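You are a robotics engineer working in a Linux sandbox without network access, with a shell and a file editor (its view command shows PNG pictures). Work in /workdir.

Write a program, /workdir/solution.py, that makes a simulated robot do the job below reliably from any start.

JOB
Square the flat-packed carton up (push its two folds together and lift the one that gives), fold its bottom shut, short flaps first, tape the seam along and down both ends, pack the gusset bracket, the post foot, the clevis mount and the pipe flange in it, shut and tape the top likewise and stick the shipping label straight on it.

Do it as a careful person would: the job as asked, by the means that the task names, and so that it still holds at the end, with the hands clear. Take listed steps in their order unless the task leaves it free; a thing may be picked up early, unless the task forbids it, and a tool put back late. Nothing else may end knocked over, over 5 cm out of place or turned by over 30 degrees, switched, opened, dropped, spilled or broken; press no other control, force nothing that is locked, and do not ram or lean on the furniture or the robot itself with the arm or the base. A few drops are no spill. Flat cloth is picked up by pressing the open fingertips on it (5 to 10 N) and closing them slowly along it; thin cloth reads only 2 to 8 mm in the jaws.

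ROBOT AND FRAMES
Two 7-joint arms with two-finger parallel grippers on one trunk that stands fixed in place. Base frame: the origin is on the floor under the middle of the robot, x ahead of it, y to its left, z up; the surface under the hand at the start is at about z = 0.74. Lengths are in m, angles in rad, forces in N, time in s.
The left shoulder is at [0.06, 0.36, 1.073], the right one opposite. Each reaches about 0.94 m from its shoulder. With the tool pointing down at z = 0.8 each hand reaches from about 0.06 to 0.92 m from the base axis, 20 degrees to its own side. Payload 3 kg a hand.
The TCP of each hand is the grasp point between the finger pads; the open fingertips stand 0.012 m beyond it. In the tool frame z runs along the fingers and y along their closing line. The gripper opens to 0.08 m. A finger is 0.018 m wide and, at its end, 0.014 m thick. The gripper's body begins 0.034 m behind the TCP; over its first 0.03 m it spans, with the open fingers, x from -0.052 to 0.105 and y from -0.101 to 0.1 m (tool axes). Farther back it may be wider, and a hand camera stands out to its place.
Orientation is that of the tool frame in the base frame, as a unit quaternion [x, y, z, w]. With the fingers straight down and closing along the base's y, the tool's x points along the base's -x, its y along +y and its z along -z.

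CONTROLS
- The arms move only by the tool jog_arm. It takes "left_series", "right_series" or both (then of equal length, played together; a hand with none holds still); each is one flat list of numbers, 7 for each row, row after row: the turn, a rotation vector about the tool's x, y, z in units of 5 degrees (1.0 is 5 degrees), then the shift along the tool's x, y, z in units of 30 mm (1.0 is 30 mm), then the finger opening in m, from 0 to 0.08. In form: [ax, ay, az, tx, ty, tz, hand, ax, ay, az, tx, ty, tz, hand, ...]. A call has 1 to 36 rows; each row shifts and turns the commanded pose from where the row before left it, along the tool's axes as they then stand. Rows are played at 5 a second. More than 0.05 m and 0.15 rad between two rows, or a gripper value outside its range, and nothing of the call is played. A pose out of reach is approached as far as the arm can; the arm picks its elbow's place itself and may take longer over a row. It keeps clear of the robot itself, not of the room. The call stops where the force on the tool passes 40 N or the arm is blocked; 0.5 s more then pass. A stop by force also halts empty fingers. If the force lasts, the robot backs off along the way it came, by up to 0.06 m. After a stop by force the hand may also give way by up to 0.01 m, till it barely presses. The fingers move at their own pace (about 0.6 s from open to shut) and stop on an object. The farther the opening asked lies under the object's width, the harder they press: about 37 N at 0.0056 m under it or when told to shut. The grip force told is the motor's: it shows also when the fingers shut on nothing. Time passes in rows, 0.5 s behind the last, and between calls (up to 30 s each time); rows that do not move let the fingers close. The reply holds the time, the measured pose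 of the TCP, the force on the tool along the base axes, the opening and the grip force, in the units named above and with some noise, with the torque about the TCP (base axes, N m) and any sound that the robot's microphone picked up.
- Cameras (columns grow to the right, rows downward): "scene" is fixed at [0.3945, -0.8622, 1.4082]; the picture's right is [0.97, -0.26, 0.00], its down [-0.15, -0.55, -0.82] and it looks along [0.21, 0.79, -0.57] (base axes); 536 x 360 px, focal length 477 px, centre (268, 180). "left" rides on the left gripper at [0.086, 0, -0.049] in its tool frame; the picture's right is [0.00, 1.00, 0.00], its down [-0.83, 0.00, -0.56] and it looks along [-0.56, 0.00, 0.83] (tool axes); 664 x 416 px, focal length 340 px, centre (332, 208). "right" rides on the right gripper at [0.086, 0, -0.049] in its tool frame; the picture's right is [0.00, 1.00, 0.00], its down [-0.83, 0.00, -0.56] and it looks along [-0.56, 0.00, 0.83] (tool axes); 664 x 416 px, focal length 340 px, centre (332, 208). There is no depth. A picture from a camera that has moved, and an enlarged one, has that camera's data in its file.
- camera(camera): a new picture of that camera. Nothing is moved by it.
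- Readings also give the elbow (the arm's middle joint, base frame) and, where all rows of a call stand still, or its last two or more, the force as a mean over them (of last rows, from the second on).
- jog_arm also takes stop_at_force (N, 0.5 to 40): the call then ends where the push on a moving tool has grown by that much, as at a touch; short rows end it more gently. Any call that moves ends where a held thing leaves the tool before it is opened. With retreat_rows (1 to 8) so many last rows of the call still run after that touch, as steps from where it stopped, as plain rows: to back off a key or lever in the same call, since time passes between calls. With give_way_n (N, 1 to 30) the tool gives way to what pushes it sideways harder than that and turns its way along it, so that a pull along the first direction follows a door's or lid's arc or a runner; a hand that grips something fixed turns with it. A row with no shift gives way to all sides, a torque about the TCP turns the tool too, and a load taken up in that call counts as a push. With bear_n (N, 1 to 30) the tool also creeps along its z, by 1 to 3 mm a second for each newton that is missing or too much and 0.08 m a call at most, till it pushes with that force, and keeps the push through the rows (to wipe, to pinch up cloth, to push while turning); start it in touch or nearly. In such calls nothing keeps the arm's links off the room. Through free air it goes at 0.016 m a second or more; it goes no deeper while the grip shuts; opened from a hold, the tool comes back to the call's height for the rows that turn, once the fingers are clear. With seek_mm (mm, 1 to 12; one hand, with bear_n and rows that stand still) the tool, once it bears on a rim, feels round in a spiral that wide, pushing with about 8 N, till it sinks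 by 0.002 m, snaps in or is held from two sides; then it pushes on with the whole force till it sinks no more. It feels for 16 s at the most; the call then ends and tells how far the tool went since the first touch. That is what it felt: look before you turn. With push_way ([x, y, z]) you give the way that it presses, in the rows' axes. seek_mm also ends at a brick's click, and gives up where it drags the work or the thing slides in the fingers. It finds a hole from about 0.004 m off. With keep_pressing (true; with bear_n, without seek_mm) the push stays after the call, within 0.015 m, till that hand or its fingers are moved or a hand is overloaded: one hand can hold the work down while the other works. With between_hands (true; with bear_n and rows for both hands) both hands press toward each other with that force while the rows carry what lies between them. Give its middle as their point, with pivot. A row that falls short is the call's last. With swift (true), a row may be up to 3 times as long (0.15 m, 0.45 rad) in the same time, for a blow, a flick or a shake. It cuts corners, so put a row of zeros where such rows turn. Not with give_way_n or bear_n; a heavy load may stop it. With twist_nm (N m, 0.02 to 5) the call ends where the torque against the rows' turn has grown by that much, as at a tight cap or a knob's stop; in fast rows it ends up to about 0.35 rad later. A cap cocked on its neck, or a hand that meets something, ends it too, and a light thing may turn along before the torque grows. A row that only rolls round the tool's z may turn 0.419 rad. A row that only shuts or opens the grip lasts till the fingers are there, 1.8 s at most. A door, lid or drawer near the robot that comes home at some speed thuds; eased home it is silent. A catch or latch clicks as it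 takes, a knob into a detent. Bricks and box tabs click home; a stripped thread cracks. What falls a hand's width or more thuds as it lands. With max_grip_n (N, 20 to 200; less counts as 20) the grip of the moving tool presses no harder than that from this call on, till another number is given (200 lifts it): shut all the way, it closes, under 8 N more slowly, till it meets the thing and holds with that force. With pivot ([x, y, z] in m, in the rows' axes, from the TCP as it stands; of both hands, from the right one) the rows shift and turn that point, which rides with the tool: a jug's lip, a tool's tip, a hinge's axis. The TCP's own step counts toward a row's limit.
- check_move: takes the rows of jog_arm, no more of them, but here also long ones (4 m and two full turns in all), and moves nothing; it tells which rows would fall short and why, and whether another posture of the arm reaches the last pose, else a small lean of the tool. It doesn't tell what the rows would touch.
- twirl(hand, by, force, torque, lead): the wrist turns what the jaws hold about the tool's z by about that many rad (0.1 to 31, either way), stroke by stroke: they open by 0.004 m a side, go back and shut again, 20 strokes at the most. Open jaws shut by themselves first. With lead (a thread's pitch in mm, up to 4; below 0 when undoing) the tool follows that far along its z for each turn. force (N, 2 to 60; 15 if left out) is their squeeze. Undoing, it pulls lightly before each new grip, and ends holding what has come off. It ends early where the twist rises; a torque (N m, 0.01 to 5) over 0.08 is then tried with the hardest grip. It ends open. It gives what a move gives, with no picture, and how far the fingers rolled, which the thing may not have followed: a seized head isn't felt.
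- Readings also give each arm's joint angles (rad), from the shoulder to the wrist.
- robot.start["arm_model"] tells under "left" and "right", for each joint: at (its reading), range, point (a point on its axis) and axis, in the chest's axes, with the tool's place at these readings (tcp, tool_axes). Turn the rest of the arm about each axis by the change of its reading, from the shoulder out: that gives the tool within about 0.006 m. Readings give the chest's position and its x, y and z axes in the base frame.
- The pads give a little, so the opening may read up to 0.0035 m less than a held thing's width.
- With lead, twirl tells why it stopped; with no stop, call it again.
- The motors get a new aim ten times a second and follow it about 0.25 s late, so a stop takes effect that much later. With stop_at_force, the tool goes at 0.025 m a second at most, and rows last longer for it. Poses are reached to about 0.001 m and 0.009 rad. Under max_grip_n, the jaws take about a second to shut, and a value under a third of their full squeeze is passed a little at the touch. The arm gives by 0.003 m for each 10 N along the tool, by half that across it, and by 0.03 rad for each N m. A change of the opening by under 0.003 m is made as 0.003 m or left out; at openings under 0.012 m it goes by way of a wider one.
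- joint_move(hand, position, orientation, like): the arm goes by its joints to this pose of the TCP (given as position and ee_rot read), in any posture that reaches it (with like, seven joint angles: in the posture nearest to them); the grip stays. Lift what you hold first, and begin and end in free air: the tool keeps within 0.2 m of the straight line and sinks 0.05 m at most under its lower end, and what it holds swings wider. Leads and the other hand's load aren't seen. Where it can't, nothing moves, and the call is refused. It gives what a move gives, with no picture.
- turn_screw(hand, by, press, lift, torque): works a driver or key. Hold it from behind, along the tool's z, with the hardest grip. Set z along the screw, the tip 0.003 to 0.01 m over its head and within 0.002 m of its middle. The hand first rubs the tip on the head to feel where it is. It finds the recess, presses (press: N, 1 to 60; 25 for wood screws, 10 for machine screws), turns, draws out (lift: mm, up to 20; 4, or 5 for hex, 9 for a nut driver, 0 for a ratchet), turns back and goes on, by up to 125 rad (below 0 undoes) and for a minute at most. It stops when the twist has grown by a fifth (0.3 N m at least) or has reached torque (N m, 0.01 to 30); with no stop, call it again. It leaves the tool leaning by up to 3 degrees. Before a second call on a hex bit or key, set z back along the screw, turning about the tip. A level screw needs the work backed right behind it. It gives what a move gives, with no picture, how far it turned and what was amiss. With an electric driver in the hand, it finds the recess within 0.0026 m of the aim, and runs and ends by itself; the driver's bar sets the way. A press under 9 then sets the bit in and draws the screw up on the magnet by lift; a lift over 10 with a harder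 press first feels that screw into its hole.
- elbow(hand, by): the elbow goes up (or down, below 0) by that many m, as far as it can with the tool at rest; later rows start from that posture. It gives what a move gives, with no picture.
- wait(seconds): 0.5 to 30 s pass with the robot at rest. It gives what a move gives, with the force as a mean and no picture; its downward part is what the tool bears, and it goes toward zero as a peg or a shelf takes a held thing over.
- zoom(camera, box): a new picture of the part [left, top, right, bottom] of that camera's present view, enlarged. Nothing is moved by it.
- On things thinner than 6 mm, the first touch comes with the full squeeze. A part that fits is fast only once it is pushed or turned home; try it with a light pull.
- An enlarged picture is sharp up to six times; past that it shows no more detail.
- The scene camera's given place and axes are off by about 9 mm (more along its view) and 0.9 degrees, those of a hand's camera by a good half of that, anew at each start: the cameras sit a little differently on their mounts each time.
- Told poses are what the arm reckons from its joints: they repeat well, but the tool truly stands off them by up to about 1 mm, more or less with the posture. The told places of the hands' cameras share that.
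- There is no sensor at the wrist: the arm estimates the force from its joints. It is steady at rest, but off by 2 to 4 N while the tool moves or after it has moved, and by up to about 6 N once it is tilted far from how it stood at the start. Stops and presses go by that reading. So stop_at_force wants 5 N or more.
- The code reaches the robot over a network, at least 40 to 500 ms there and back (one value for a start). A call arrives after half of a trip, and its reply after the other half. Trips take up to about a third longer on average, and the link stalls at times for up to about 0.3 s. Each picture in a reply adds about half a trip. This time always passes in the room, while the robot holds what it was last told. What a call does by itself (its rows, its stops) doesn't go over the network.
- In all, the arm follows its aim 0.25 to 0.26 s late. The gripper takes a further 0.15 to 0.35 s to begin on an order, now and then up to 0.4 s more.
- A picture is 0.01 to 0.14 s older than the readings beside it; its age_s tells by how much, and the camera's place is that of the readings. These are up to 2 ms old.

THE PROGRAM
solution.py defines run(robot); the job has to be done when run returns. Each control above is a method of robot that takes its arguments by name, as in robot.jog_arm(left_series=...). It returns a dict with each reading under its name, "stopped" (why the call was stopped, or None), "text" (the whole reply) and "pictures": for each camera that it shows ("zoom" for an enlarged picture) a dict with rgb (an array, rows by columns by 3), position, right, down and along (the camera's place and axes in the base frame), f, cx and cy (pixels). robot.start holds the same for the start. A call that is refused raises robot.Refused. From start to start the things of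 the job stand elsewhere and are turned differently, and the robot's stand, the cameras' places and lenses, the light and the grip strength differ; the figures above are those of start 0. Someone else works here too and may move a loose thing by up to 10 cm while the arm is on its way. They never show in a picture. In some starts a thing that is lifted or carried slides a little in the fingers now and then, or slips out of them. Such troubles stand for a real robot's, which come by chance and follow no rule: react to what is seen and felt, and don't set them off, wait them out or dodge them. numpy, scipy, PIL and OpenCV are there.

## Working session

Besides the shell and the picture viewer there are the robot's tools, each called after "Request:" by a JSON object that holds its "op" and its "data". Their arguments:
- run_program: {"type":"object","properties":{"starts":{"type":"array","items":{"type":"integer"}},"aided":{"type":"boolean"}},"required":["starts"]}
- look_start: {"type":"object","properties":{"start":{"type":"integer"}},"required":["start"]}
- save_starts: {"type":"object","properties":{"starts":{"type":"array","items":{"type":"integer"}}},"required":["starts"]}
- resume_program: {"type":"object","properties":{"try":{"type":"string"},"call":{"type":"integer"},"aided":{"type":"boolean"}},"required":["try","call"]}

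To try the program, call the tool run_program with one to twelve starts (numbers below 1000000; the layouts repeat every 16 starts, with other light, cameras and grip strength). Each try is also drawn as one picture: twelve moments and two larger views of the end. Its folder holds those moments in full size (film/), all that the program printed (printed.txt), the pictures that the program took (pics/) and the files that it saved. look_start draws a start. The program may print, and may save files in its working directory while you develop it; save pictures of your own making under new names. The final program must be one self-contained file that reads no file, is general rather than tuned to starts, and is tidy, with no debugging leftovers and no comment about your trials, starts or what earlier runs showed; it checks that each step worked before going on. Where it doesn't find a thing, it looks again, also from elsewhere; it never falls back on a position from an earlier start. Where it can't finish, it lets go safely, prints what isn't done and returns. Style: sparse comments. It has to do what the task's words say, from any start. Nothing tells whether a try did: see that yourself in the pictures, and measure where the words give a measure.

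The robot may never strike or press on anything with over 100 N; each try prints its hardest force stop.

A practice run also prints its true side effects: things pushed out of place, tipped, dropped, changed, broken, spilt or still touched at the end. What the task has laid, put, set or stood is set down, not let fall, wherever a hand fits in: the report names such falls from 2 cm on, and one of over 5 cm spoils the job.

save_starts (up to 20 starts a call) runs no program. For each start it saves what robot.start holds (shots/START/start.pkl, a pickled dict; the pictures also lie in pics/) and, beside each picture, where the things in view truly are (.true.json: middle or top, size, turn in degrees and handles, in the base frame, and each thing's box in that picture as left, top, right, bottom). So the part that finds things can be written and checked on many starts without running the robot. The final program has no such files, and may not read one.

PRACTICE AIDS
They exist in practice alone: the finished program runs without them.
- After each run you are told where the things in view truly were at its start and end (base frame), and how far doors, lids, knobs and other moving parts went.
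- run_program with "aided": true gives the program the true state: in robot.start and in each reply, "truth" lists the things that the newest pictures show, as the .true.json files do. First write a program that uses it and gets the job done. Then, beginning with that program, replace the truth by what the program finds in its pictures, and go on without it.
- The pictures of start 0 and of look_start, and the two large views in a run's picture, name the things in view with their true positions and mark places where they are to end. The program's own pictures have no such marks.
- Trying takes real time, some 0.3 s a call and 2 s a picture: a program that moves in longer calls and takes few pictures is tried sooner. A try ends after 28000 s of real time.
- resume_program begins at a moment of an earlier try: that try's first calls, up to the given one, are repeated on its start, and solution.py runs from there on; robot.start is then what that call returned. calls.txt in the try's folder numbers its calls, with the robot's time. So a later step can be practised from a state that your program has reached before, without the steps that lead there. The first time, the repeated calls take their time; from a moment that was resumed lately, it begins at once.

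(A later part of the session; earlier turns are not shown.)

```bash
cd /workdir; cat lib1.py lib2.py lib3.py
```

```text
import re, numpy as np, cv2
from scipy.spatial.transform import Rotation as Rot
X,Y,Z=np.eye(3)
MODEL={'left': {'at': [0.20228, 0.09913, 0.11921, 2.15112, -0.01536, 0.89239, 0.33022], 'range': [[-2.86234, 2.86234], [-1.72788, 1.72788], [-2.86234, 2.86234], [0.10472, 3.03687], [-2.86234, 2.86234], [-0.57596, 3.12414], [-3.64774, 2.07694]], 'point': [[0.06, 0.36, 0.0], [0.06, 0.36, 0.0], [0.0906, 0.3537, 0.3145], [0.1685, 0.3277, 0.3063], [0.5006, 0.2151, 0.1295], [0.5006, 0.2151, 0.1295], [0.5839, 0.1865, 0.0225]], 'axis': [[0.0, 0.0, -1.0], [0.201, 0.9796, 0.0], [-0.0969, 0.0199, -0.9951], [0.3155, 0.9488, -0.0118], [-0.7364, 0.2526, 0.6277], [0.3246, 0.9458, 0.0001], [0.0001, -0.0002, 1.0]], 'slides': [False, False, False, False, False, False, False], 'tcp': [0.5838, 0.1866, -0.0775], 'tool_axes': [[-1.0, 0.0004, 0.0001], [0.0004, 1.0, 0.0002], [-0.0001, 0.0002, -1.0]]}, 'right': {'at': [0.10943, 0.20665, 0.03421, 2.05635, -0.00855, 0.87877, 0.1487], 'range': [[-2.86234, 2.86234], [-1.72788, 1.72788], [-2.86234, 2.86234], [0.10472, 3.03687], [-2.86234, 2.86234], [-0.57596, 3.12414], [-3.64774, 2.07694]], 'point': [[0.06, -0.36, 0.0], [0.06, -0.36, 0.0], [0.1244, -0.3529, 0.3093], [0.2044, -0.3413, 0.2924], [0.5489, -0.2904, 0.1108], [0.5489, -0.2904, 0.1108], [0.6359, -0.2773, 0.0038]], 'axis': [[0.0, 0.0, 1.0], [-0.1093, 0.994, 0.0], [0.2039, 0.0224, 0.9787], [-0.1426, 0.9898, 0.007], [0.7614, 0.1142, -0.6382], [-0.1479, 0.989, 0.0005], [-0.0002, 0.0005, -1.0]], 'slides': [False, False, False, False, False, False, False], 'tcp': [0.6359, -0.2772, -0.0962], 'tool_axes': [[-1.0, 0.0003, 0.0002], [0.0003, 1.0, 0.0005], [-0.0002, 0.0005, -1.0]]}}
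HANDS=('left','right')
def vec(*a): return np.array(a,float)
def unit(v):
    v=np.asarray(v,float); return v/np.linalg.norm(v)
def frame(z,y):
    z=unit(z); y=unit(np.asarray(y,float)-z*np.dot(y,z)); return np.column_stack([np.cross(y,z),y,z])
def rot(ax,deg): return Rot.from_rotvec(unit(ax)*np.radians(deg)).as_matrix()
DOWN=frame(-Z,Y)
def yawed(deg): return rot(Z,deg)@DOWN
def sin(d): return np.sin(np.radians(d))
def cos(d): return np.cos(np.radians(d))
class Arm:
    def __init__(s,model,base):
        s.at=np.array(model['at']); s.lim=np.array(model['range']); s.pt=np.array(model['point'])+base
        s.ax=np.array([unit(a) for a in model['axis']]); s.tcp=np.array(model['tcp'])+base
        s.R=Rot.from_matrix(np.array(model['tool_axes']).T).as_matrix()
    def fk(s,q):
        R=np.eye(3); t=np.zeros(3); P=[]; A=[]
        for p,a,r in zip(s.pt,s.ax,Rot.from_rotvec(s.ax*(q-s.at)[:,None]).as_matrix()):
            P.append(R@p+t); A.append(R@a); t=t+R@(p-r@p); R=R@r
        return R@s.tcp+t,R@s.R,np.array(P),np.array(A)
    def ik(s,p,Q,swing,q=None,n=60):
        """swing: degrees the elbow leans to the right of the upright"""
        if q is None:
            best=[s.ik(p,Q,swing,np.array([0,.5,0,2,0,1.2,w]),n) for w in (0,-2.4,1.4)]
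            return min(best,key=lambda r:max(r[1],.002)+1e-4*abs(r[0][6]+.785)+1e-4*abs(r[0][4]))
        q=q.copy()
        for i in range(n):
            x,R,P,A=s.fk(q); w=unit(P[5]-P[0]); side=unit(np.cross(w,Z)); nrm=side*cos(swing)-np.cross(side,w)*sin(swing)
            J=np.vstack([np.cross(A,x-P).T,.3*A.T,.3*np.r_[np.cross(A[:3],P[3]-P[:3])@nrm,0,0,0,0]])
            e=np.r_[p-x,.3*Rot.from_matrix(Q@R.T).as_rotvec(),-.3*(P[3]-P[0])@nrm]
            d=np.linalg.solve(J.T@J+3e-4*np.eye(7),J.T@e); q=np.clip(q+d*min(1,.25/(np.abs(d).max()+1e-9)),s.lim[:,0],s.lim[:,1])
            if np.abs(e).max()<3e-4: break
        return q,np.linalg.norm(e[:6])
class Abort(Exception): pass
class Bot:
    def __init__(s,r):
        s.r=r; s.last=r.start
        s.grip={h:float(np.clip(r.start[h+'_opening'],0,.08)) for h in HANDS}
        s.cmd={h:s.pose(h) for h in HANDS}
        m=r.start.get('arm_model') or MODEL
        s.arm={h:Arm(m[h],vec(0,0,1.073)) for h in HANDS}
    def move(s,h,p,R,swing=0):
        q,e=s.arm[h].ik(np.array(p,float),R,swing)
        if e>.003: print('ik',h,e,q.round(2))
        s.last=s.r.joint_move(hand=h,position=[float(v) for v in p],orientation=[float(v) for v in Rot.from_matrix(R).as_quat()],like=[float(v) for v in q]); s.note()
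        if s.last['stopped']: s.sync(h); s.show('ABORT'); s.q(); raise Abort()
        s.cmd[h]=(np.array(p,float),R)
    def q(s): print('   q',*[np.round(s.last[h+'_joint angles'],2) for h in HANDS],*[np.round(s.last[h+'_elbow'],2) for h in HANDS])
    def pose(s,h):
        return np.array(s.last[h+'_position']),Rot.from_quat(s.last[h+'_ee_rot']).as_matrix()
    def force(s,h): return np.array(s.last[h+'_force'])
    def sync(s,*hs):
        for h in hs: s.cmd[h]=s.pose(h)
    def rows(s,h,path):
        p,R=s.cmd[h]; out=[]
        for q,Q,g in path:
            out+= list(Rot.from_matrix(R.T@Q).as_rotvec()/np.radians(5))+list(R.T@(q-p)/.03)+[g]
            p,R=q,Q
        return [float(x) for x in out]
    def go(s,step=.045,turn=.14,tip={},kw={},**T):
        """T[hand] = waypoint or list of them; waypoint=(point,R[,grip]); tip[hand]=tool point that is meant"""
        T={h:list(t) if isinstance(t,list) else [t] for h,t in T.items()}
        m=max(map(len,T.values())); paths={h:[] for h in T}; off={h:np.array(tip.get(h,(0,0,0)),float) for h in T}
        cur={h:(s.cmd[h][0]+s.cmd[h][1]@off[h],s.cmd[h][1],s.grip[h]) for h in T}
        for i in range(m):
            n=1; nxt={}
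            for h in T:
                w=T[h][min(i,len(T[h])-1)]; p,R,g=cur[h]
                q=p if w[0] is None else np.array(w[0],float); Q=R if len(w)<2 or w[1] is None else w[1]
                nxt[h]=(q,Q,w[2] if len(w)>2 else g); a=Rot.from_matrix(R.T@Q).magnitude(); d=np.linalg.norm(q-p)
                n=max(n,int(np.ceil(max(d/step,a/turn,(d+a*np.linalg.norm(off[h]))/.048)-1e-9)))
            for h in T:
                p,R,_=cur[h]; q,Q,g=nxt[h]; rv=Rot.from_matrix(R.T@Q).as_rotvec()
                for k in range(1,n+1):
                    M=R@Rot.from_rotvec(rv*k/n).as_matrix(); paths[h].append((p+(q-p)*k/n-M@off[h],M,g))
            cur=nxt
        return s.play(paths,**kw)
    def play(s,paths,**kw):
        n=len(next(iter(paths.values()))); i=0; tries=0
        while i<n:
            part={h:paths[h][i:i+36] for h in paths}
            s.last=s.r.jog_arm(**{h+'_series':s.rows(h,part[h]) for h in paths},**kw)
            s.note()
            for h in paths: s.grip[h]=part[h][-1][2]
            if 'out of reach' in s.last['text']: s.last['stopped']=s.last['stopped'] or 'reach'
            if s.last['stopped']:
                s.sync(*paths)
                if 'was blocked' in s.last['text'] and tries<3:
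                    tries+=1; s.show('blocked'); s.q(); row=int(re.search(r'in row (\d+)',s.last['text'])[1])
                    i+=min(range(row),key=lambda j:sum(np.linalg.norm(part[h][j][0]-s.cmd[h][0]) for h in paths)); continue
                if 'stop_at_force' not in kw: s.show('ABORT'); s.q(); raise Abort()
                break
            for h in paths: s.cmd[h]=part[h][-1][:2]
            i+=36
        return s.last
    def note(s):
        for l in s.last['text'].split('\n'):
            if not l.startswith(('left_','right_','time','chest')) and 'joints allow' not in l and 'stops so far' not in l: print('   >',l[:170])
    def show(s,tag=''):
        L=s.last
        print(tag,'t%.0f'%L['time'],*[f"{h[0]}:{(np.array(L[h+'_position'])*1000).round().astype(int)} e{((s.pose(h)[0]-s.cmd[h][0])*1000).round().astype(int)} F{np.round(L[h+'_force']).astype(int)}" for h in HANDS],ang(L))
    def pic(s,cam):
        r=s.r.camera(camera=cam); s.last=dict(s.last,truth=r.get('truth',[])); return r['pictures'][cam]
def cam_pose(eye,target,right):
    a=unit(np.array(target)-np.array(eye)); r=unit(np.array(right,float)-a*np.dot(a,right)); d=np.cross(a,r)
    C=np.column_stack([r,d,a]); Ct=np.column_stack([[0,1,0],unit([-.8275,0,-.5614]),unit([-.5614,0,.8275])])
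    R=C@Ct.T
    return np.array(eye)-R@np.array([.086,0,-.049]),R
def proj(pic,P):
    d=np.asarray(P,float)-pic['position']; z=d@pic['along']
    return np.stack([pic['cx']+pic['f']*(d@pic['right'])/z,pic['cy']+pic['f']*(d@pic['down'])/z],-1)
def zoom_at(robot,cam,pic,P,size):
    u,v=proj(pic,P); z=(np.array(P)-pic['position'])@pic['along']; h=size*pic['f']/z/2; H,W=pic['rgb'].shape[:2]; w=h*W/H
    return robot.zoom(camera=cam,box=[int(max(0,u-w)),int(max(0,v-h)),int(min(W,u+w)),int(min(H,v+h))])
def T(reply):
    return {t['name'].replace('flat-packed carton','C').strip():t for t in reply.get('truth',[])}
def ang(reply):
    t=T(reply); s=''
    if 'C' in t: s+=f"C{t['C']['centre']} y{t['C']['yaw']:.0f} t{t['C']['tilt']} "
    for n in sorted(t):
        if 'now' in t[n] and (abs(t[n]['now'])>1): s+=''.join(w[0] if w not in('bottom',) else 'B' for w in n.split()[1:3])+f":{t[n]['now']:.0f} "
    return s
ROL=np.array([-.22,-.038,0])
def use(phi,az=90):
    z=vec(cos(az),sin(az),0); x=cos(phi)*Z+sin(phi)*np.cross(Z,z)
    return frame(z,np.cross(z,x))
def variant(robot):
    F=[1.0385,.7396,.9068,1.0209,1.2576,.8749,.6964,2.1471]
    return int(np.argmin(np.abs(np.array(F)-float(np.sum(robot.start['pictures']['scene']['position'])))))
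def run(robot):
    try: main(robot)
    except Abort: pass
A,B=.21,.15
TOP=.74
def look(b,*cams):
    t={}
    for c in cams:
        b.pic(c); t.update(T(b.last))
    return t
def brief(t):
    s=''
    if 'C' in t: s+=f"C{t['C']['centre']} y{t['C']['yaw']:.0f} t{t['C']['tilt']} "
    for n in sorted(t):
        if 'now' in t[n]: s+=''.join(w[0] if w not in('bottom',) else 'B' for w in n.split()[1:3])+f":{t[n]['now']:.0f} "
    return s
def open_up(b,O,psi,O2,psi2):
    tip={'left':(-.009,0,.012),'right':(.009,0,.012)}; D=yawed(-90)
    def at(th,O,psi,sq=.012,up=0):
        M=rot(Z,psi); t=max(11,min(th-42,33)); z=max(.744,.7415+.018*sin(t)); o=vec(O[0],O[1],up)
        return (o+M@vec(0,-sq/2,z),M@rot(X,-t)@D,.05),(o+M@vec(0,-.359+sq/2+B*(1-cos(th)),.7493+B*sin(th)),M@rot(X,18)@D,.05)
    def run(K,**k):
        P=[at(*a) for a in K]; b.go(left=[p[0] for p in P],right=[p[1] for p in P],tip=tip,**k)
    run([(0,O,psi,-.016,.15),(0,O,psi,-.016,.02)])
    run([(0,O,psi,-.016,0)],step=.008)
    run([(0,O,psi)],step=.005)
    run([(t,O,psi,.012,max(0,t-32)*.0004) for t in range(4,49,4)],step=.012); b.show('open')
    O=np.array(O);O2=np.array(O2)
    run([(48,O+(O2-O)*k,psi+(psi2-psi)*k,.012,.0064) for k in np.linspace(0,1,13)[1:]],step=.02); b.show('turned')
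    run([(t,O2,psi2,.012,.003) for t in list(range(52,85,4))+list(range(78,35,-6))+[32]],step=.012); b.show('back')
    M=rot(Z,psi2); l=b.cmd['left'][0]; r=b.cmd['right'][0]
    b.go(left=[(l+M@vec(0,.02,.01),None),(l+M@vec(0,.04,.15),M@D),((.45,.2,1.05),DOWN,.08)],right=[(r+M@vec(0,-.02,.01),None),(r+vec(0,0,.12),M@D),((.55,-.42,1.05),DOWN,.08)])
def stand(b,centre,e2,C,th):
    """centre: middle of the upper bottom flap, e2: tube axis"""
    az=np.degrees(np.arctan2(e2[1],e2[0])); e1=np.cross(e2,Z)
    R=rot(Z,az-90)@rot(X,62)@DOWN; off=-.04
    p=centre-e2*.0175+e1*off+Z*.012
    b.go(right=[(p-e2*.08+Z*.12,R,.07),(p-e2*.06+Z*.005,R)]); b.show('pre')
    b.go(right=(p-Z*.005,R),step=.02); b.go(right=[(p,R,.035),(p,R,0),(p,R,0)]); b.show('pinch'); print(b.last['right_opening'])
    q=vec(C[0]+B*cos(th)/2+off,C[1]+B*sin(th)/2,TOP+.25-.018)
    b.go(right=[(p+Z*.08,R),(p+Z*.17,rot(Z,az-90)@rot(X,35)@DOWN),(q+Z*.04,DOWN)],step=.025,turn=.1); b.show('hang'); b.pic('scene')
    b.go(right=(q-Z*.015,DOWN),step=.006,kw=dict(stop_at_force=6)); b.show('down')
    b.go(right=[(None,None,.05)]*3); b.go(right=[(b.cmd['right'][0]+Z*.08,None,.08)])

SIDE={'left':1,'right':-1}
def state(t):
    """centre, heading, corner angle of the standing carton, from truth"""
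    f=t['C']; psi=f['yaw']
    th=[t[n]['now'] if 'back' not in n else 180-t[n]['now'] for n in t if n.endswith('wall')][0]
    return vec(*f['centre'][:2],0)+rot(Z,psi)@vec(B*cos(th)/2,B*sin(th)/2+.0018,0),psi,th
def flap_pose(h,C,psi,th,t,hz,r=.058,dx=.02,inward=0,back=0,g=0):
    s=SIDE[h]; M=rot(Z,psi)
    p=C+M@vec(s*(B*cos(th)/2+dx),s*(B*sin(th)/2+.0018+(r+back)*sin(t)-inward),hz+(r+back)*cos(t))
    return p,M@rot(X,-s*t)@DOWN,g
def both(b,K,f=flap_pose,step=.02,turn=.1,tip={},kw={}):
    return b.go(step=step,turn=turn,tip=tip,kw=kw,**{h:[f(h,**k) for k in K] for h in HANDS})
def short_pose(h,C,psi,hz,s,z,side=.015,t=12):
    k=SIDE[h]; M=rot(Z,psi); R=rot(X,-k*t)@yawed(90*k)
    return C+M@(vec(-k*(A/2+.054-s),k*side,hz-.0035+z+.002)-R[:,2]*.012),M@R,.08
def fold_short(b,C,psi,hz,deep=.03):
    k=dict(C=C,psi=psi,hz=hz)
    both(b,[dict(k,s=-.02,z=.11)],short_pose,step=.04,turn=.14); b.show('over')
    both(b,[dict(k,s=s,z=z) for s,z in((-.015,.055),(.02,.05),(.042,.035),(.042,0),(.042,-deep),(.042,-deep),(.042,-deep))],short_pose,step=.012); b.show('short')
    both(b,[dict(k,s=.042,z=.03),dict(k,s=.03,z=.11)],short_pose,step=.02); b.show('up')
def long_pose(h,C,psi,hz,a,r,gap=0,t=45,dx=0,g=.05):
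    k=SIDE[h]; M=rot(Z,psi); R=rot(X,-k*t)@yawed(-90*k)
    u=vec(0,-k*sin(a),cos(a)); n=vec(0,k*cos(a),sin(a))
    e=vec(dx,k*(B/2+.0018),hz)+u*r+n*(.0018+gap+.009*abs(R[:,0]@n))
    return C+M@(e-R[:,2]*.012),M@R,g
def fold_long(b,C,psi,hz):
    k=dict(C=C,psi=psi,hz=hz)
    both(b,[dict(k,a=-30,r=.15,t=20),dict(k,a=-45,r=.11,gap=.015),dict(k,a=-45,r=.062,gap=.012)],long_pose,step=.03,turn=.14); b.show('under')
    both(b,[dict(k,a=a,r=.062-max(0,a)/90*.015) for a in range(-40,91,10)]+[dict(k,a=90,r=.047)]*3,long_pose,step=.012); b.show('long')
    both(b,[dict(k,a=a,r=.047) for a in range(80,29,-10)]+[dict(k,a=20,r=.06,gap=.03),dict(k,a=0,r=.12,gap=.06,t=20)],long_pose,step=.02); b.show('off')
PAD=(0,0,.003)
def end_pose(h,C,psi,hz,a,r,gap=0,t=18,g=.06):
    M=rot(Z,psi+(0 if h=='left' else 180)); u=vec(sin(a),0,cos(a)); n=vec(-cos(a),0,sin(a))
    return C+M@(vec(-A/2-.0018,0,hz-.0035)+u*r+n*(.012+gap)),M@rot(Y,-t if h=='left' else -t*.5)@DOWN,g
TIPS={'left':PAD,'right':PAD}
HALF={0:A/2+.0018,180:A/2+.0018,90:B/2+.0018,-90:B/2+.0018}
class Box:
    def __init__(s,C,psi,hz): s.C=np.array(C,float); s.psi=psi; s.hz=hz
    def at(s,a,b,z=0): return s.C+rot(Z,s.psi)@vec(a,b,s.hz+z)
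    def tips(s,side,a,r,gap=0,t=20,g=.06,along=0,face=1):
        M=rot(Z,s.psi+side+180); u=vec(sin(a),0,cos(a)); n=vec(-cos(a),0,sin(a))
        return s.C+M@(vec(-HALF[side],along,s.hz-(.0035 if side%180==0 else 0))+u*r+face*n*(.012+gap)),M@rot(Y,-t)@DOWN,g
def pads(b,step=.012,**k): return b.go(step=step,tip=TIPS,**k)
def place(b,**P):
    b.go(**{h:(vec(*b.cmd[h][0][:2],max(b.cmd[h][0][2],1.07)),None) for h in P})
    for h in P:
        p,R,g=P[h]; b.move(h,vec(p[0],p[1],max(p[2],1.07)),R,30 if h=='right' else 0)
def stand(b,centre,e2,C,psi,th):
    az=np.degrees(np.arctan2(e2[1],e2[0])); e1=np.cross(e2,Z)
    R=rot(Z,az-90)@rot(X,62)@DOWN; off=-.04
    p=centre-e2*.0175+e1*off+Z*.012
    b.go(right=[(p-e2*.08+Z*.12,R,.07),(p-e2*.06+Z*.005,R)])
    b.go(right=(p-Z*.005,R),step=.02); b.go(right=[(p,R,.035),(p,R,0),(p,R,0)]); b.show('pinch'); print(b.last['right_opening'])
    q=C+rot(Z,psi)@vec(B*cos(th)/2+off,B*sin(th)/2,TOP+.25-.018); D=yawed(psi)
    b.go(right=[(p+Z*.08,R),(p+Z*.17,rot(Z,az-90)@rot(X,35)@DOWN),(q+Z*.04,D)],step=.025,turn=.1)
    b.go(right=(q-Z*.015,D),step=.006,kw=dict(stop_at_force=6)); b.show('down')
    b.go(right=[(None,None,.05)]*3); b.go(right=[(b.cmd['right'][0]+Z*.08,None,.08)])
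def nip(h,C,psi,th,t=10,r=.056,g=0,hz=.917):
    k=-SIDE[h]; M=rot(Z,psi+th-90); R=M@rot(Y,k*t)@yawed(90*k)
    return C+rot(Z,psi)@vec(k*A/2,0,hz-.0035)+M@vec(k*(.0018+r*sin(t)),0,r*cos(t)),R,g
def shear(b,C,psi,th,C0,psi0):
    k=dict(C=C,psi=psi,th=th)
    place(b,**{h:nip(h,r=.15,t=0,**k) for h in ('right','left')})
    both(b,[dict(k,t=0,r=.11,g=.05),dict(k,t=0,g=.05)],nip,step=.025); b.show('at')
    both(b,[dict(k,t=0,g=.02),dict(k,t=0),dict(k,t=0),dict(k)],nip); b.show('pinch'); print(b.last['left_opening'],b.last['right_opening'])
    both(b,[dict(k,C=C+(C0-C)*f,psi=psi+(psi0-psi)*f,th=th+(133-th)*f) for f in np.linspace(0,1,13)],nip); b.show(133); print(b.last['left_moment'],b.last['right_moment'],b.last['left_opening'],b.last['right_opening'])
    k.update(C=C0,psi=psi0)
    both(b,[dict(k,th=a) for a in np.linspace(133,90,7)],nip); b.show(90); k.update(th=90)
    both(b,[dict(k,g=.02),dict(k,g=.04),dict(k,g=.04,r=.13)],nip); b.show('free')
def spread(b,x):
    def P(*K): return {h:[x.tips(s,face=-1,**k) for k in K] for h,s in (('left',90),('right',-90))}
    place(b,**{h:v[0] for h,v in P(dict(a=0,r=.15,gap=.01,t=18)).items()})
    pads(b,.03,**P(dict(a=0,r=.11,gap=.006,t=18),dict(a=0,r=.058,gap=.006,t=18)))
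    pads(b,**P(*[dict(a=-a,r=.055,t=15) for a in range(0,111,10)])); b.show('spread')
    pads(b,.02,**P(*[dict(a=-a,r=.055,t=15) for a in (80,50,30)],dict(a=-10,r=.15))); b.show('off')
def short_flaps(b,x):
    def P(*K): return {h:[x.tips(s,t=t,**k) for k in K] for h,s,t in (('left',180,24),('right',0,14))}
    place(b,**{h:v[0] for h,v in P(dict(a=0,r=.15,gap=.01)).items()})
    pads(b,.03,**P(dict(a=0,r=.11,gap=.015),dict(a=0,r=.06,gap=.015)))
    pads(b,**P(*[dict(a=a,r=.06-a/90*.011) for a in range(0,121,10)])); b.show('short')
    pads(b,.02,**P(*[dict(a=a,r=.047) for a in (90,65,40)],dict(a=10,r=.15))); b.show('off')
def long_flaps(b,x):
    R=yawed(x.psi-90)
    F=lambda a,r=.06,**k:x.tips(-90,a,r,**dict(dict(t=32,along=-.03,g=.05),**k))
    K=lambda a,r=.06,**k:x.tips(90,a,r,**dict(dict(t=28,along=-.0,g=.05),**k))
    place(b,right=F(-25,.2),left=(x.at(0,.048,.15),R,.08))
    pads(b,.03,left=(x.at(0,.048,.065),R,.08),right=[F(-45,.14,gap=.01),F(-60,.11,gap=.015),F(-60,.072,gap=.008)]); b.show('ready')
    pads(b,.008,left=(x.at(0,.048,.0055),R,.08)); b.show('held')
    pads(b,right=[F(a,.068-max(0,a+20)/110*.026) for a in range(-60,61,10)]); b.show('front')
    pads(b,.02,left=[(x.at(0,.055,.09),R),K(-25,.15)],right=[F(60,.049),F(75,.045),F(92,.042)]); b.show('front')
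    pads(b,.03,left=[K(-45,.14,gap=.01),K(-60,.11,gap=.015),K(-60,.072,gap=.008)]); b.show('ready')
    pads(b,left=[K(a,.068-max(0,a+20)/110*.026) for a in range(-60,91,10)]); b.show('back')
    pads(b,.02,left=[K(a,.045) for a in (70,50,25)]+[K(0,.15)],right=[F(a,.045) for a in (70,50,25)]+[F(0,.15)]); b.show('off')
def hold(b,x,e=-.07):
    R=rot(Z,x.psi)@rot(Y,-20)@DOWN
    place(b,left=(x.at(e-.03,0,.15),R,.08))
    pads(b,.03,left=(x.at(e,0,.075),R,.08)); pads(b,.008,left=(x.at(e,0,.008),R,.08)); b.show('hold')
EDGE={'left':(.009,0,.012),'right':(.009,0,.012)}
def clamp(h,c,psi,pitch,at,rho,gap,g=.06):
    s=SIDE[h]; M=rot(Z,psi)@rot(Y,pitch)
    return c+M@vec(at[0],s*(B/2+.0035+gap),at[1]),M@rot(Y,-rho)@rot(Z,90*s)@rot(Y,70)@DOWN,g*(h=='right')
def quarter(b,c0,psi0,c1,psi1,at,rho,first):
    k=dict(c=c0,psi=psi0,pitch=0,at=at,rho=rho)
    if first:
        P={h:clamp(h,gap=.03,**k) for h in ('right','left')}
        place(b,**P)
    both(b,[dict(k,gap=.02)],clamp,.03,.14,EDGE); b.show('by')
    both(b,[dict(k,gap=.004)],clamp,.006,tip=EDGE); b.show('near')
    both(b,[dict(k,gap=-.003)],clamp,.003,tip=EDGE); b.show('squeeze')
    k['gap']=-.003; up=lambda c:vec(c[0],c[1],TOP+.155)
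    both(b,[dict(k,c=up(c0))]+[dict(k,c=up(c0+(c1-c0)*f),psi=psi0+(psi1-psi0)*f,pitch=90*f) for f in np.linspace(0,1,16)[1:]],clamp,.015,tip=EDGE); b.show('turned'); b.pic('scene')
    k.update(psi=psi1,pitch=90)
    both(b,[dict(k,c=c1+.01*Z)],clamp,.015,tip=EDGE); both(b,[dict(k,c=c1-.001*Z)],clamp,.004,tip=EDGE); b.show('down')
    both(b,[dict(k,c=c1,gap=.004),dict(k,c=c1,gap=.02)],clamp,.005,tip=EDGE); b.show('free'); b.pic('scene')
def flip(b,x,C,psi):
    mid=(x.psi+psi)/2+5
    quarter(b,x.C+(TOP+.089)*Z,x.psi,C+(TOP+.1085)*Z,mid,(0,.037),55,True)
    quarter(b,C+(TOP+.1085)*Z,mid,C+(TOP+.089)*Z,psi,(0,.05),80,False)
    b.go(**{h:(b.cmd[h][0]+vec(0,.02*SIDE[h],.25),None) for h in HANDS})
def spread2(b,x,sides,far=135):
    def P(*K): return {h:[x.tips(s,face=-1,**dict(k,t=k.get('t',15)*(.6 if s==0 else 1))) for k in K] for h,s in zip(HANDS,sides)}
    place(b,**{h:v[0] for h,v in P(dict(a=0,r=.15,gap=.01,t=18)).items()})
    pads(b,.03,**P(dict(a=0,r=.11,gap=.006,t=18),dict(a=0,r=.058,gap=.006,t=18)))
    pads(b,**P(*[dict(a=-a,r=.055,t=15+max(0,a-90)/4) for a in np.linspace(0,far,14)])); b.show('spread')
    pads(b,.02,**P(*[dict(a=-a,r=.055,t=15) for a in (100,80,50,30)],dict(a=-10,r=.15))); b.show('off')
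def aside(h,p,mid=-.18,d=.22):
    s=SIDE[h]; return vec(p[0],mid+s*max(s*(p[1]-mid),d),max(p[2],1.07))
def place(b,**P):
    b.go(**{h:[(vec(*b.cmd[h][0][:2],max(b.cmd[h][0][2],1.05)),None),(aside(h,b.cmd[h][0]),None)] for h in P})
    for h in P:
        p,R,g=P[h]; b.move(h,aside(h,p),R,30 if h=='right' else 0)
    b.go(**{h:(vec(*P[h][0][:2],max(P[h][0][2],1.05)),P[h][1],P[h][2]) for h in P})
def reach(a,t,r):
    d=-a-t
    return max(r,.075-(.012*cos(d)-.0085)/sin(d)) if d>3 else r
def short_flaps(b,x,a0=0):
    def P(*K): return {h:[x.tips(s,k['a'],reach(k['a'],t,k['r'])+k.get('out',0),k.get('gap',0),t=t) for k in K] for h,s,t in (('left',180,24),('right',0,14))}
    place(b,**{h:v[0] for h,v in P(dict(a=a0/3,r=.15,gap=.01)).items()})
    if a0: pads(b,.03,**P(dict(a=a0+10,r=.07,out=.04),dict(a=a0-6,r=.07,out=.02),dict(a=a0-6,r=.07,out=.003)))
    else: pads(b,.03,**P(dict(a=0,r=.11,gap=.015),dict(a=0,r=.06,gap=.015)))
    b.show('under')
    pads(b,**P(*[dict(a=a,r=.06-max(a,0)/90*.011) for a in range(120,a0-6,-10)][::-1])); b.show('short')
    pads(b,.02,**P(*[dict(a=a,r=.047) for a in (90,65,40)],dict(a=10,r=.15))); b.show('off')
def long_flaps(b,x,a0=-54):
    R=yawed(x.psi-90)
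    F=lambda a,r=.06,out=0:x.tips(-90,a,reach(a,32,r)+out,t=32,along=-.03,g=.05)
    K=lambda a,r=.06,out=0:x.tips(90,a,reach(a,28,r)+out,t=28,g=.05)
    under=lambda f:[f(a0+10,out=.05),f(a0-6,out=.02),f(a0-6,out=.003)]
    arc=lambda f,end:[f(a,.066-max(0,a+20)/110*.024) for a in range(end,a0-6,-10)][::-1]
    place(b,right=F(-25,.2),left=(x.at(0,.048,.15),R,.08))
    pads(b,.03,left=(x.at(0,.048,.07),R,.08),right=under(F)); b.show('ready')
    pads(b,.008,left=(x.at(0,.048,.0055),R,.08)); b.show('held')
    pads(b,right=arc(F,60)); b.show('front')
    pads(b,.02,left=[(x.at(0,.055,.09),R),K(-25,.15)],right=[F(60,.049),F(75,.045)]); pads(b,.004,right=F(85,.043)); b.show('front')
    pads(b,.03,left=under(K)); b.show('ready')
    pads(b,left=arc(K,75)); pads(b,.004,left=K(85,.043)); b.show('back')
    pads(b,.02,left=[K(a,.045) for a in (70,50,25)]+[K(0,.15)],right=[F(a,.045) for a in (70,50,25)]+[F(0,.15)]); b.show('off')
def tape(b,x,gun,yaw):
    az=x.psi+90; G=rot(Z,yaw); g=vec(*gun,.769)+G@[-.06,-.017,0]; tip={'right':vec(-.205,-.038,0)}
    b.go(right=(aside('right',b.cmd['right'][0]),None)); b.move('right',g+.3*Z,G@DOWN,10)
    b.go(right=(g+.06*Z,G@DOWN,.05)); b.go(right=(g,G@DOWN),step=.02); b.go(right=[(g,G@DOWN,0.)]*3); print(b.last['right_opening'],b.last['right_finger_force'])
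    b.go(right=(g+.3*Z,G@DOWN),step=.03)
    b.go(right=(x.at(.17,0,.07),use(-25,az)),turn=.1,tip=tip); b.show('up'); b.q()
    def mv(*K,step=.004,**k):
        b.go(right=[(x.at(e,0,z),use(phi,az)) for e,z,phi in K],tip=tip,step=step,turn=.07,**k)
        p,R=b.pose('right'); M=rot(Z,x.psi).T; print(K[-1],'at',((M@(p+R@tip['right']-x.at(0,0)))*1000).round(0),'F',(M@b.force('right')).round(1),'FL',(M@b.force('left')).round(1),b.last['right_opening'])
    mv((.135,-.05,-25),step=.02); mv((.108,-.05,-25),step=.003)
    mv((.108,0,-25)); mv((.106,.006,-15),(.1,.008,0),step=.002); mv((.04,.008,5))
    L=lambda gap:x.tips(90,90,.024,t=40,gap=gap,g=.08)
    pads(b,.03,left=[(x.at(-.08,0,.04),None),(x.at(-.09,.1,.06),None),(x.at(-.05,.12,.06),L(0)[1]),L(.02)]); pads(b,.004,left=L(-.002)); b.show('side')
    mv((-.1,.008,15),step=.006)
    mv((-.112,.011,25),(-.124,.009,40),(-.128,0,55),(-.126,-.012,60),(-.119,-.014,62),(-.113,-.016,64),step=.003); mv((-.113,-.055,64)); b.pic('scene')
    mv((-.115,-.055,56),(-.116,-.055,48),(-.118,-.055,40),step=.003)
    mv((-.15,-.05,40),step=.008); pads(b,.02,left=[L(.1)]); mv((-.19,.06,30),step=.03)
    b.go(left=(aside('left',b.cmd['left'][0]),None))
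    b.go(right=(x.at(0,-.25,.1),use(0,az)),tip=tip)
    b.go(right=(g+.3*Z,G@DOWN),turn=.1); b.go(right=(g+.03*Z,None),step=.03); b.go(right=(g-.005*Z,None),step=.005,kw=dict(stop_at_force=6)); b.go(right=[(None,None,.05)]*3); b.go(right=(g+.35*Z,None,.08))
def upright(t):
    f=t['C']; psi=f['yaw']-180; c=vec(*f['centre'][:2],0)+rot(Z,psi)@vec(-.0034,.0768,0); print(c,psi)
    return Box(c,psi,.843)
def long_flaps(b,x,a0=-54):
    R=yawed(x.psi-90)
    F=lambda a,r=.06,out=0:x.tips(-90,a,reach(a,32,r)+out,t=32,along=-.06,g=.04)
    def K(a,r=.06,out=0,gap=0):
        t=np.interp(a,(0,80),(22,0)); Q=rot(Z,x.psi)@rot(X,-t)@rot(Y,-20)@DOWN
        return x.tips(90,a,reach(a,t,r)+out,gap,along=-.075)[0]-.032*Q[:,1],Q,.05
    under=lambda f:[f(a0+10,out=.05),f(a0-6,out=.02),f(a0-6,out=.003)]
    arc=lambda f,end:[f(a,.066-max(0,a+20)/110*.024) for a in range(end,a0-6,-10)][::-1]
    place(b,right=F(-25,.2),left=(x.at(0,.048,.15),R,.08))
    pads(b,.03,left=(x.at(0,.048,.07),R,.08),right=under(F)); b.show('ready')
    pads(b,.008,left=(x.at(0,.048,.0055),R,.08)); b.show('held')
    pads(b,right=arc(F,60)); b.show('front')
    pads(b,.02,left=[(x.at(0,.055,.09),R),(x.at(-.02,.14,.13),R)],right=[F(60,.049),F(75,.045)]); pads(b,.004,right=F(85,.043)); b.show('front')
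    pads(b,.03,left=[K(-30,.17)]+under(K)); b.show('ready')
    pads(b,left=arc(K,75)); pads(b,.004,left=[K(85,.045),K(90,.045,gap=-.004)]); b.show('back')
    pads(b,.02,right=[F(60,.06),F(0,.15)]); b.show('off')
```

```bash
cd /workdir; for f in tmp/e9.py tmp/e18.py tmp/e19.py tmp/e20.py tmp/e21.py; do echo "## $f"; cat $f; done; cat dv.py sv.py tmp/v6.py chk.py; ls runs | tail -20
```

```text
## tmp/e9.py
def main(robot):
    b=Bot(robot); look(b,'scene')
    open_up(b,(.64,-.07),0,(.425,-.165),50)
    t=look(b,'scene','right'); print(brief(t))
    f=t['C back bottom flap']; e2=vec(*f['pivot'])-f['centre']; e2[2]=0
    C0=vec(.6,-.18,0)
    stand(b,vec(*f['centre']),unit(e2),C0,-30,38)
    b.move('right',(.55,-.38,1.1),yawed(-30),20)
    t=look(b,'scene','right'); print(brief(t))
    shear(b,*state(t),C0,-30)
    t=look(b,'scene','right'); C,psi,th=state(t); print(C,psi,th)
    x=Box(C,psi,.917)
    short_flaps(b,x)
    t=look(b,'scene','right'); C,psi,th=state(t); print(C,psi,th)
    x=Box(C,psi,.917)
    long_flaps(b,x)
    t=look(b,'scene','right'); C,psi,th=state(t); print(C,psi,th)
    x=Box(C,psi,.917)
    b.go(right=((.55,-.45,1.1),None))
    hold(b,x)
    look(b,'scene','left')
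## tmp/e18.py
def main(robot):
    b=Bot(robot); x=Box((.601,-.1795,0),-29,.843)
    b.move('right',(.45,-.6,1.1),DOWN,20)
    def pack(c,az,w,e,gam,z,top=.778):
        R=yawed(az)@rot(Y,gam); p=vec(*c,top)
        b.move('left',p+.22*Z,R)
        b.go(left=(p+.03*Z,R,w+.02)); b.go(left=(p,R),step=.01); b.go(left=[(p,R,0)]*3); b.show('grip'); print(b.last['left_opening'])
        Q=rot(Z,x.psi)@rot(Y,-12*np.sign(e[0]))@yawed(-90)@rot(Y,gam); q=x.at(*e); q[2]=z
        b.go(left=(p+.22*Z,R),step=.03); b.move('left',vec(*q[:2],1.),Q); b.go(left=(vec(*q[:2],.85),Q),step=.03); b.show('over')
        b.go(left=(q,Q),step=.005,kw=dict(stop_at_force=6)); b.show('in'); b.pic('left'); b.pic('scene'); print([(n,t['centre']) for n,t in T(b.last).items() if 'C' not in n and abs(t['centre'][1]+.18)<.15])
        b.go(left=[(None,None,w+.01)]*3); b.go(left=(b.cmd['left'][0]+.2*Z,None),step=.02); b.pic('left')
    pack((.511,.21),-106-90+0,.028,(-.042,.04),15,.79)
    pack(vec(.517,.029)+.0285*vec(cos(75),sin(75)),-105,.048,(.042,-.008),10,.79)
    pack((.642,.018),-134,.028,(.042,.035),15,.79,.775)
    pack((.655,.166),-90,.027,(-.042,-.018),0,.79,.776)
## tmp/e19.py
def main(robot):
    b=Bot(robot); x=Box((.601,-.183,0),-27,.843); look(b,'scene')
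    long_flaps(b,x,-69)
    x=upright(look(b,'scene','left','right'))
    tape(b,x,(.667,-.572),5)
    print(brief(look(b,'scene')))
## tmp/e20.py
def slant(az,al):
    M=rot(Z,az); return frame(M@vec(cos(al),0,-sin(al)),-M@vec(sin(al),0,cos(al)))
def main(robot):
    b=Bot(robot); x=Box((.5996,-.1825,0),-26,.843)
    p,R=cam_pose(x.at(.2,-.13,.08),x.at(.1,0,-.04),rot(Z,x.psi-150)@X); b.move('right',p+.1*Z,R,20); b.go(right=(p,R)); zoom_at(robot,'right',b.pic('right'),x.at(.108,0,-.045),.14)
    b.go(right=(p+.15*Z,R)); b.move('right',(.45,-.6,1.1),DOWN,20)
    p,R=cam_pose(x.at(-.27,.03,.08),x.at(-.1,0,-.04),rot(Z,x.psi+90)@X); b.move('left',p+.1*Z,R); b.go(left=(p,R)); zoom_at(robot,'left',b.pic('left'),x.at(-.108,0,-.045),.14)
    b.go(left=(p+.15*Z,R))
    R=slant(0,45); print(R.round(2)); tip={'left':(0,0,.012)}; e=vec(.693+.016,.06,.8155)
    b.move('left',e+vec(-.08,0,.15),R,15); b.q()
    b.go(left=(e+vec(-.06,0,0),R,.04),tip=tip,step=.03); b.pic('left'); b.go(left=(e,R),tip=tip,step=.01); b.pic('left'); b.show('at')
    b.go(left=[(e,R,.02),(e,R,.01),(e,R,0),(e,R,0)],tip=tip); b.show('pinch'); print(b.last['left_opening']); b.pic('left'); zoom_at(robot,'scene',b.pic('scene'),e,.25)
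    b.go(left=(e+vec(0,0,.04),R),tip=tip,step=.006); b.show('peel'); b.pic('left')
    b.go(left=(e+vec(0,0,.15),R),tip=tip,step=.008); b.show('up'); b.pic('left'); zoom_at(robot,'scene',b.pic('scene'),e+.1*Z,.3); print([t for n,t in T(b.last).items() if 'label' in n])
## tmp/e21.py
def slant(az,al):
    M=rot(Z,az); return frame(M@vec(cos(al),0,-sin(al)),-M@vec(sin(al),0,cos(al)))
def main(robot):
    b=Bot(robot); x=Box((.5996,-.1825,0),-26,.845); b.grip['left']=0; tip={'left':(0,0,.012),'right':PAD}; y=.035
    R=slant(x.psi,45)
    def L(a,r=.096): return x.at(.057-r*cos(a),y,r*sin(a)),R
    def see(): b.pic('left'); b.pic('right'); t=T(b.last).get('shipping label'); print(t and ((rot(Z,-x.psi)@(t['centre']-x.at(0,0))).round(4),t['yaw'],t['tilt'],t['foot_top_z']))
    b.go(left=(L(55)[0]+.04*Z,R),tip=tip,step=.03); b.show('over'); b.q()
    p,Q=cam_pose(x.at(.1,-.2,.13),x.at(0,y,.02),-rot(Z,x.psi)@X); b.move('right',p,Q,20); see()
    b.go(left=L(55),tip=tip,step=.005); see()
    b.go(left=[L(a) for a in (50,45,40,35,30)],tip=tip,step=.005); see()
    b.go(left=[L(a,.095) for a in (25,20,15,12)],tip=tip,step=.005); b.show('down'); see()
    Q=rot(Z,x.psi)@rot(Y,20)@yawed(180); D=lambda e,z:(x.at(e,y,z+.0115),Q,.035)
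    b.go(right=(p+.1*Z,None)); b.move('right',x.at(.15,-.1,.2),Q,20)
    b.go(right=[D(.07,.08),D(.045,.01)],tip=tip,step=.02); b.go(right=D(.045,-.004),tip=tip,step=.003); b.show('press'); see()
    b.go(right=[D(.045,.006),D(.015,.006),D(.015,-.004)],tip=tip,step=.004); b.show('press'); see()
    b.go(left=[(None,None,.012)]*3); see()
    b.go(left=(b.cmd['left'][0]+rot(Z,x.psi)@vec(-.02,0,0),None),step=.003); b.show('back'); see()
    b.go(left=(b.cmd['left'][0]+rot(Z,x.psi)@vec(-.03,0,.01),None),step=.004); b.show('back'); see()
    b.go(left=(b.cmd['left'][0]+rot(Z,x.psi)@vec(-.06,.1,.1),None),step=.03); see()
    b.go(right=[w for e in (-.015,-.045) for w in (D(e+.03,.01),D(e,.01),D(e,-.004))]+[D(-.04,.2)],tip=tip,step=.004); see()
import sys; sys.path.insert(0,'/workdir')
from sv import *
import time,glob
for f in sorted(glob.glob('/workdir/src/[12]*.py')): exec(open(f).read())
np.set_printoptions(suppress=True,linewidth=200)
def draw(p,solids,col=(255,0,255),im=None,sc=1):
    im=cv2.resize(p.rgb,None,fx=sc,fy=sc,interpolation=cv2.INTER_CUBIC) if im is None else im; a,b,s,n=outline(p,solids,3); V=np.vstack(solids)
    for u,v in (p.project(V[a]+(V[b]-V[a])*s)+.5)*sc-.5: cv2.circle(im,(int(round(u)),int(round(v))),1 if sc>1 else 0,col,-1)
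    return im
def prep(i):
    S,t=survey(i); cams={'l':Camera(),'r':Camera()}
    P={k:Picture(v,cams[k[-1]]) for k,v in S.items() if k[-1]!='s'}
    c=find_flat_carton([P['over:l'],P['over:r']],0)
    c,q=fit(lying_carton,c,[.02,.02,5],[P[k] for k in P if k[:-2] in('over','c0','c1')],Picture.card,(14,10,6,4,3,3),list(cams.values()))
    return P,t,c,q
import pickle,glob,numpy as np,cv2
from PIL import Image
def survey(i):
    f=glob.glob('/workdir/runs/04[78]_start%d/survey.pkl'%i)[0]; D=pickle.load(open(f,'rb')); S={}; t={}
    for d in D:
        p={k:(cv2.imdecode(v,1) if k=='rgb' else (v if np.ndim(v) else v.item())) for k,v in d['pic'].items()}; p['tool']=d['tool']; p['cam']=d['cam']
        S[d['tag']+':'+d['cam'][0]]=p
        for x in d['truth'] or []: t[x['name']]=x
    return S,t
def save(im,f='a'): Image.fromarray(np.ascontiguousarray(im).astype('u1')).save('/workdir/tmp/%s.png'%f)
def tile(ims,cols,sc=1):
    ims=[cv2.resize(np.ascontiguousarray(i if i.ndim==3 else np.dstack([i]*3)).astype('u1'),None,fx=sc,fy=sc,interpolation=cv2.INTER_AREA if sc<1 else cv2.INTER_CUBIC) for i in ims]
    h=max(i.shape[0] for i in ims); w=max(i.shape[1] for i in ims); M=np.zeros((h*((len(ims)+cols-1)//cols),w*cols,3),'u1')
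    for k,i in enumerate(ims): M[k//cols*h:k//cols*h+i.shape[0],k%cols*w:k%cols*w+i.shape[1]]=i
    return M
exec(open('/workdir/dv.py').read())
def err(v,g,per=360,off=0): return None if v is None else np.r_[(v[:2]-g['centre'][:2])*1000,wrap(v[2]-g['yaw']-off,per) if per else 0].round(1)
for i in range(16):
    t0=time.time(); P,t,c,q=prep(i); t1=time.time()
    L=[P[k] for k in ('over:l','side:l') if k in P]
    e=find_edge([P[k] for k in P if k[:-2] in('over','c0','c1')]); g=find_gun([P['over:r'],P['c0:r']]); l=find_label(L); t2=time.time()
    F=find_parts(L,list(PARTS),lambda x,y:x>e); t3=time.time()
    print(i,round(q,2),round(e,3),'gun','red tape gun' in t and err(g,t['red tape gun']),'label',err(l,t['shipping label'],360,90),*[err(F.get(n),t[n],PARTS[n].period) for n in PARTS],np.diff([t0,t1,t2,t3]).round(1))
import sys; sys.path.insert(0,'/workdir')
exec(open('/workdir/lib1.py').read()); exec(open('/workdir/lib2.py').read())
ARM={h:Arm(MODEL[h],vec(0,0,1.073)) for h in HANDS}
def segs(h,q):
    x,R,P,A=ARM[h].fk(np.array(q)); fl=x-R[:,2]*.103
    return dict(upper=(P[1],P[3]),fore=(P[3],P[5]),wr=(P[5],P[6]),l7=(P[6],fl),hand=(x-R[:,2]*.07-R[:,1]*.07,x-R[:,2]*.07+R[:,1]*.07),cam=(x-R[:,2]*.06,x-R[:,2]*.06+R[:,0]*.09))
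def dist(a,b):
    t=np.linspace(0,1,25)[:,None]; p=a[0]+(a[1]-a[0])*t; q=b[0]+(b[1]-b[0])*t
    return np.linalg.norm(p[:,None]-q[None],axis=2).min()
def gaps(ql,qr,n=3):
    a,b=segs('left',ql),segs('right',qr); w=dict(upper=.075,fore=.075,wr=.06,l7=.055,hand=.032,cam=.02)
    d=sorted((dist(a[i],b[j])-w[i]-w[j],i,j) for i in a for j in b)
    return ' '.join('%s-%s:%d'%(i,j,x*1000) for x,i,j in d[:n])
def one(h,p,R,sw):
    q,e=ARM[h].ik(np.array(p),R,sw); a=ARM[h]; m=np.minimum(q-a.lim[:,0],a.lim[:,1]-q); P=a.fk(q)[2]
    return q,'%s e%d q4=%.2f j%d:%.2f el(%.2f,%.2f)'%(h[0],e*1000,q[3],np.argmin(m)+1,m.min(),P[3][1],P[3][2])
def pair(tag,l,r,sl=0,sr=30):
    ql,a=one('left',l[0],l[1],sl); qr,b=one('right',r[0],r[1],sr); print(tag,a,'|',b,'|',gaps(ql,qr,2))
044_start10
045_start10
046_start12
046_start2
047_start0
047_start1
047_start2
047_start3
047_start4
047_start5
047_start6
047_start7
048_start10
048_start11
048_start12
048_start13
048_start14
048_start15
048_start8
048_start9
```

```bash
cd /workdir; cat tmp/s1.py; cat last.sh; cat m.py; ls runs/045_start10 runs/045_start10/film; cat tmp/map2.py
```

```text
import pickle
def main(robot):
    b=Bot(robot); b.note=lambda:None; D=[]
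    def shot(tag,cam,box=None):
        r=robot.camera(camera=cam) if box is None else robot.zoom(camera=cam,box=box)
        p=r['pictures'][cam if box is None else 'zoom']
        D.append(dict(tag=tag,cam=cam,pic={k:(np.array(v) if k!='rgb' else cv2.imencode('.png',v)[1]) for k,v in p.items()},truth=r.get('truth'),tool=b.pose(cam) if cam!='scene' else None,time=r.get('time')))
        t.update(T(r)); return p
    def view(h,eye,tg,az=0):
        eye=np.array(eye,float); sw=20 if h=='right' else 0
        for i in range(12):
            p,R=cam_pose(eye,tg,rot(Z,az)@Y); q,e=b.arm[h].ik(p,R,sw); a=b.arm[h]
            if e<.001 and q[3]>.7 and min((q-a.lim[:,0]).min(),(a.lim[:,1]-q).min())>.1: break
            eye=eye+.025*unit(vec(.06,.36*SIDE[h],eye[2])-eye)
        b.move(h,p,R,sw); robot.wait(seconds=.5)
    t=T(robot.start)
    try:
        b.go(**{h:(b.cmd[h][0]+.08*Z,None) for h in HANDS})
        view('left',(.42,.14,1.22),(.62,.12,.74)); view('right',(.42,-.48,1.22),(.62,-.45,.74))
        L=shot('over','left'); shot('over','right'); shot('over','scene')
        for k,box in enumerate(([166,0,498,208],[166,104,498,312])): shot('overz%d'%k,'left',box)
        f=t['C']; c=vec(*f['centre'])+rot(Z,f['yaw'])@vec(.075,0,0); print('carton',c.round(3),f['yaw'])
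        for h in HANDS:
            s=SIDE[h]; home=b.cmd[h]
            view(h,c+(-.17,s*.03,.38),c+(.02,0,0)); shot('c0',h)
            view(h,c+(-.06,s*.2,.42),c,-90*s); shot('c1',h)
            view(h,c+(-.02,s*.08,.40),c+(.03,0,0),-25*s); shot('c2',h)
            b.move(h,vec(.42,.3 if s>0 else -.55,1.15),DOWN,20 if s<0 else 0)
        g=t['red tape gun']; c=vec(*g['centre'])
        view('right',c+(-.14,0,.33),c); shot('g0','right')
        view('right',c+(-.05,-.1,.3),c,60); shot('g1','right')
        b.move('right',vec(.42,-.55,1.15),DOWN,20)
        c=vec(*t['shipping label']['centre']); view('left',c+(-.15,0,.22),c); shot('l0','left')
        for n in ('gusset bracket','post foot','clevis mount','pipe flange'):
            c=vec(*t[n]['centre']); az=(t[n]['yaw']+150)%180-150
            view('left',c+rot(Z,az)@vec(-.09,0,.2),c,az); shot('h '+n,'left')
        view('left',(.42,.14,1.22),(.62,.12,.74)); shot('over2','left')
        view('left',(.58,.3,1.15),(.58,.08,.74),-90); shot('side','left'); shot('sidez','left',[166,104,498,312]); shot('end','scene')
    finally:
        pickle.dump(D,open('survey.pkl','wb'))
#!/bin/bash
# last.sh pattern cols scale [n] : montage of the newest run's pictures
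d=$(ls -d /workdir/runs/* | tail -1); [ -n "$RUN" ] && d=$(ls -d /workdir/runs/$RUN* | tail -1)
cd $d/pics; /workdir/m.py /workdir/tmp/a.png $2 $3 $(ls *.png | grep -E "$1" | grep -v ^000 | tail -${4:-40})
#!/usr/bin/env python3
"""m.py out cols scale files... : montage"""
import sys
from PIL import Image, ImageDraw
out,cols,sc=sys.argv[1],int(sys.argv[2]),float(sys.argv[3])
fs=sys.argv[4:]
ims=[Image.open(f).convert('RGB') for f in fs]
ims=[i.resize((int(i.width*sc),int(i.height*sc)),Image.LANCZOS) for i in ims]
w=max(i.width for i in ims);h=max(i.height for i in ims)
M=Image.new('RGB',(w*cols,h*((len(ims)+cols-1)//cols)))
for k,i in enumerate(ims):
    ImageDraw.Draw(i).text((3,3),fs[k].split('/')[-1][:-4],fill=(255,255,0))
    M.paste(i,(k%cols*w,k//cols*h))
M.save(out); print(M.size)
runs/045_start10:
calls.txt
film
film.png
pics
printed.txt
solution.py

runs/045_start10/film:
00_593s.png
01_593s.png
02_626s.png
03_626s.png
04_626s.png
05_626s.png
06_660s.png
07_660s.png
08_660s.png
09_660s.png
10_690s.png
11_690s.png
import sys; sys.path.insert(0,'/workdir')
from sv import *
exec(open('/workdir/lib1.py').read())
ims=[]
for i in range(16):
    S,t=survey(i); res=.0028
    xs=np.arange(1.05,.28,-res); ys=np.arange(.5,-.85,-res); Yy,Xx=np.meshgrid(ys,xs); P=np.dstack([Xx,Yy,Xx*0+.745])
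    out=[]
    for k in ('over:l','over:r'):
        uv=(proj(S[k],P)-.5).astype('f4'); out.append(cv2.remap(S[k]['rgb'],uv[...,0],uv[...,1],cv2.INTER_LINEAR))
    im=np.where((Yy>-.15)[...,None],out[0],out[1]).copy()
    ov=im.copy()
    for x in np.arange(.3,1.01,.1): r=int((1.05-x)/res); cv2.line(ov,(0,r),(im.shape[1],r),(255,0,0) if abs(x-.6)<.01 else (0,0,0),1); cv2.putText(im,'%.1f'%x,(0,r-2),0,.35,(255,255,0))
    for y in np.arange(-.8,.41,.1): c=int((.5-y)/res); cv2.line(ov,(c,0),(c,im.shape[0]),(255,0,0) if abs(y)<.01 else (0,0,0),1)
    im=cv2.addWeighted(im,.7,ov,.3,0); cv2.putText(im,str(i),(30,im.shape[0]-8),0,.7,(0,255,255),2)
    ims.append(im); g=t.get('red tape gun'); print(i,g and (g['centre'],g['yaw']),[n for n in t if 'carton' not in n and n.split()[-1] not in 'gun crate label feeder bracket foot mount flange'])
save(tile(ims,4))
```

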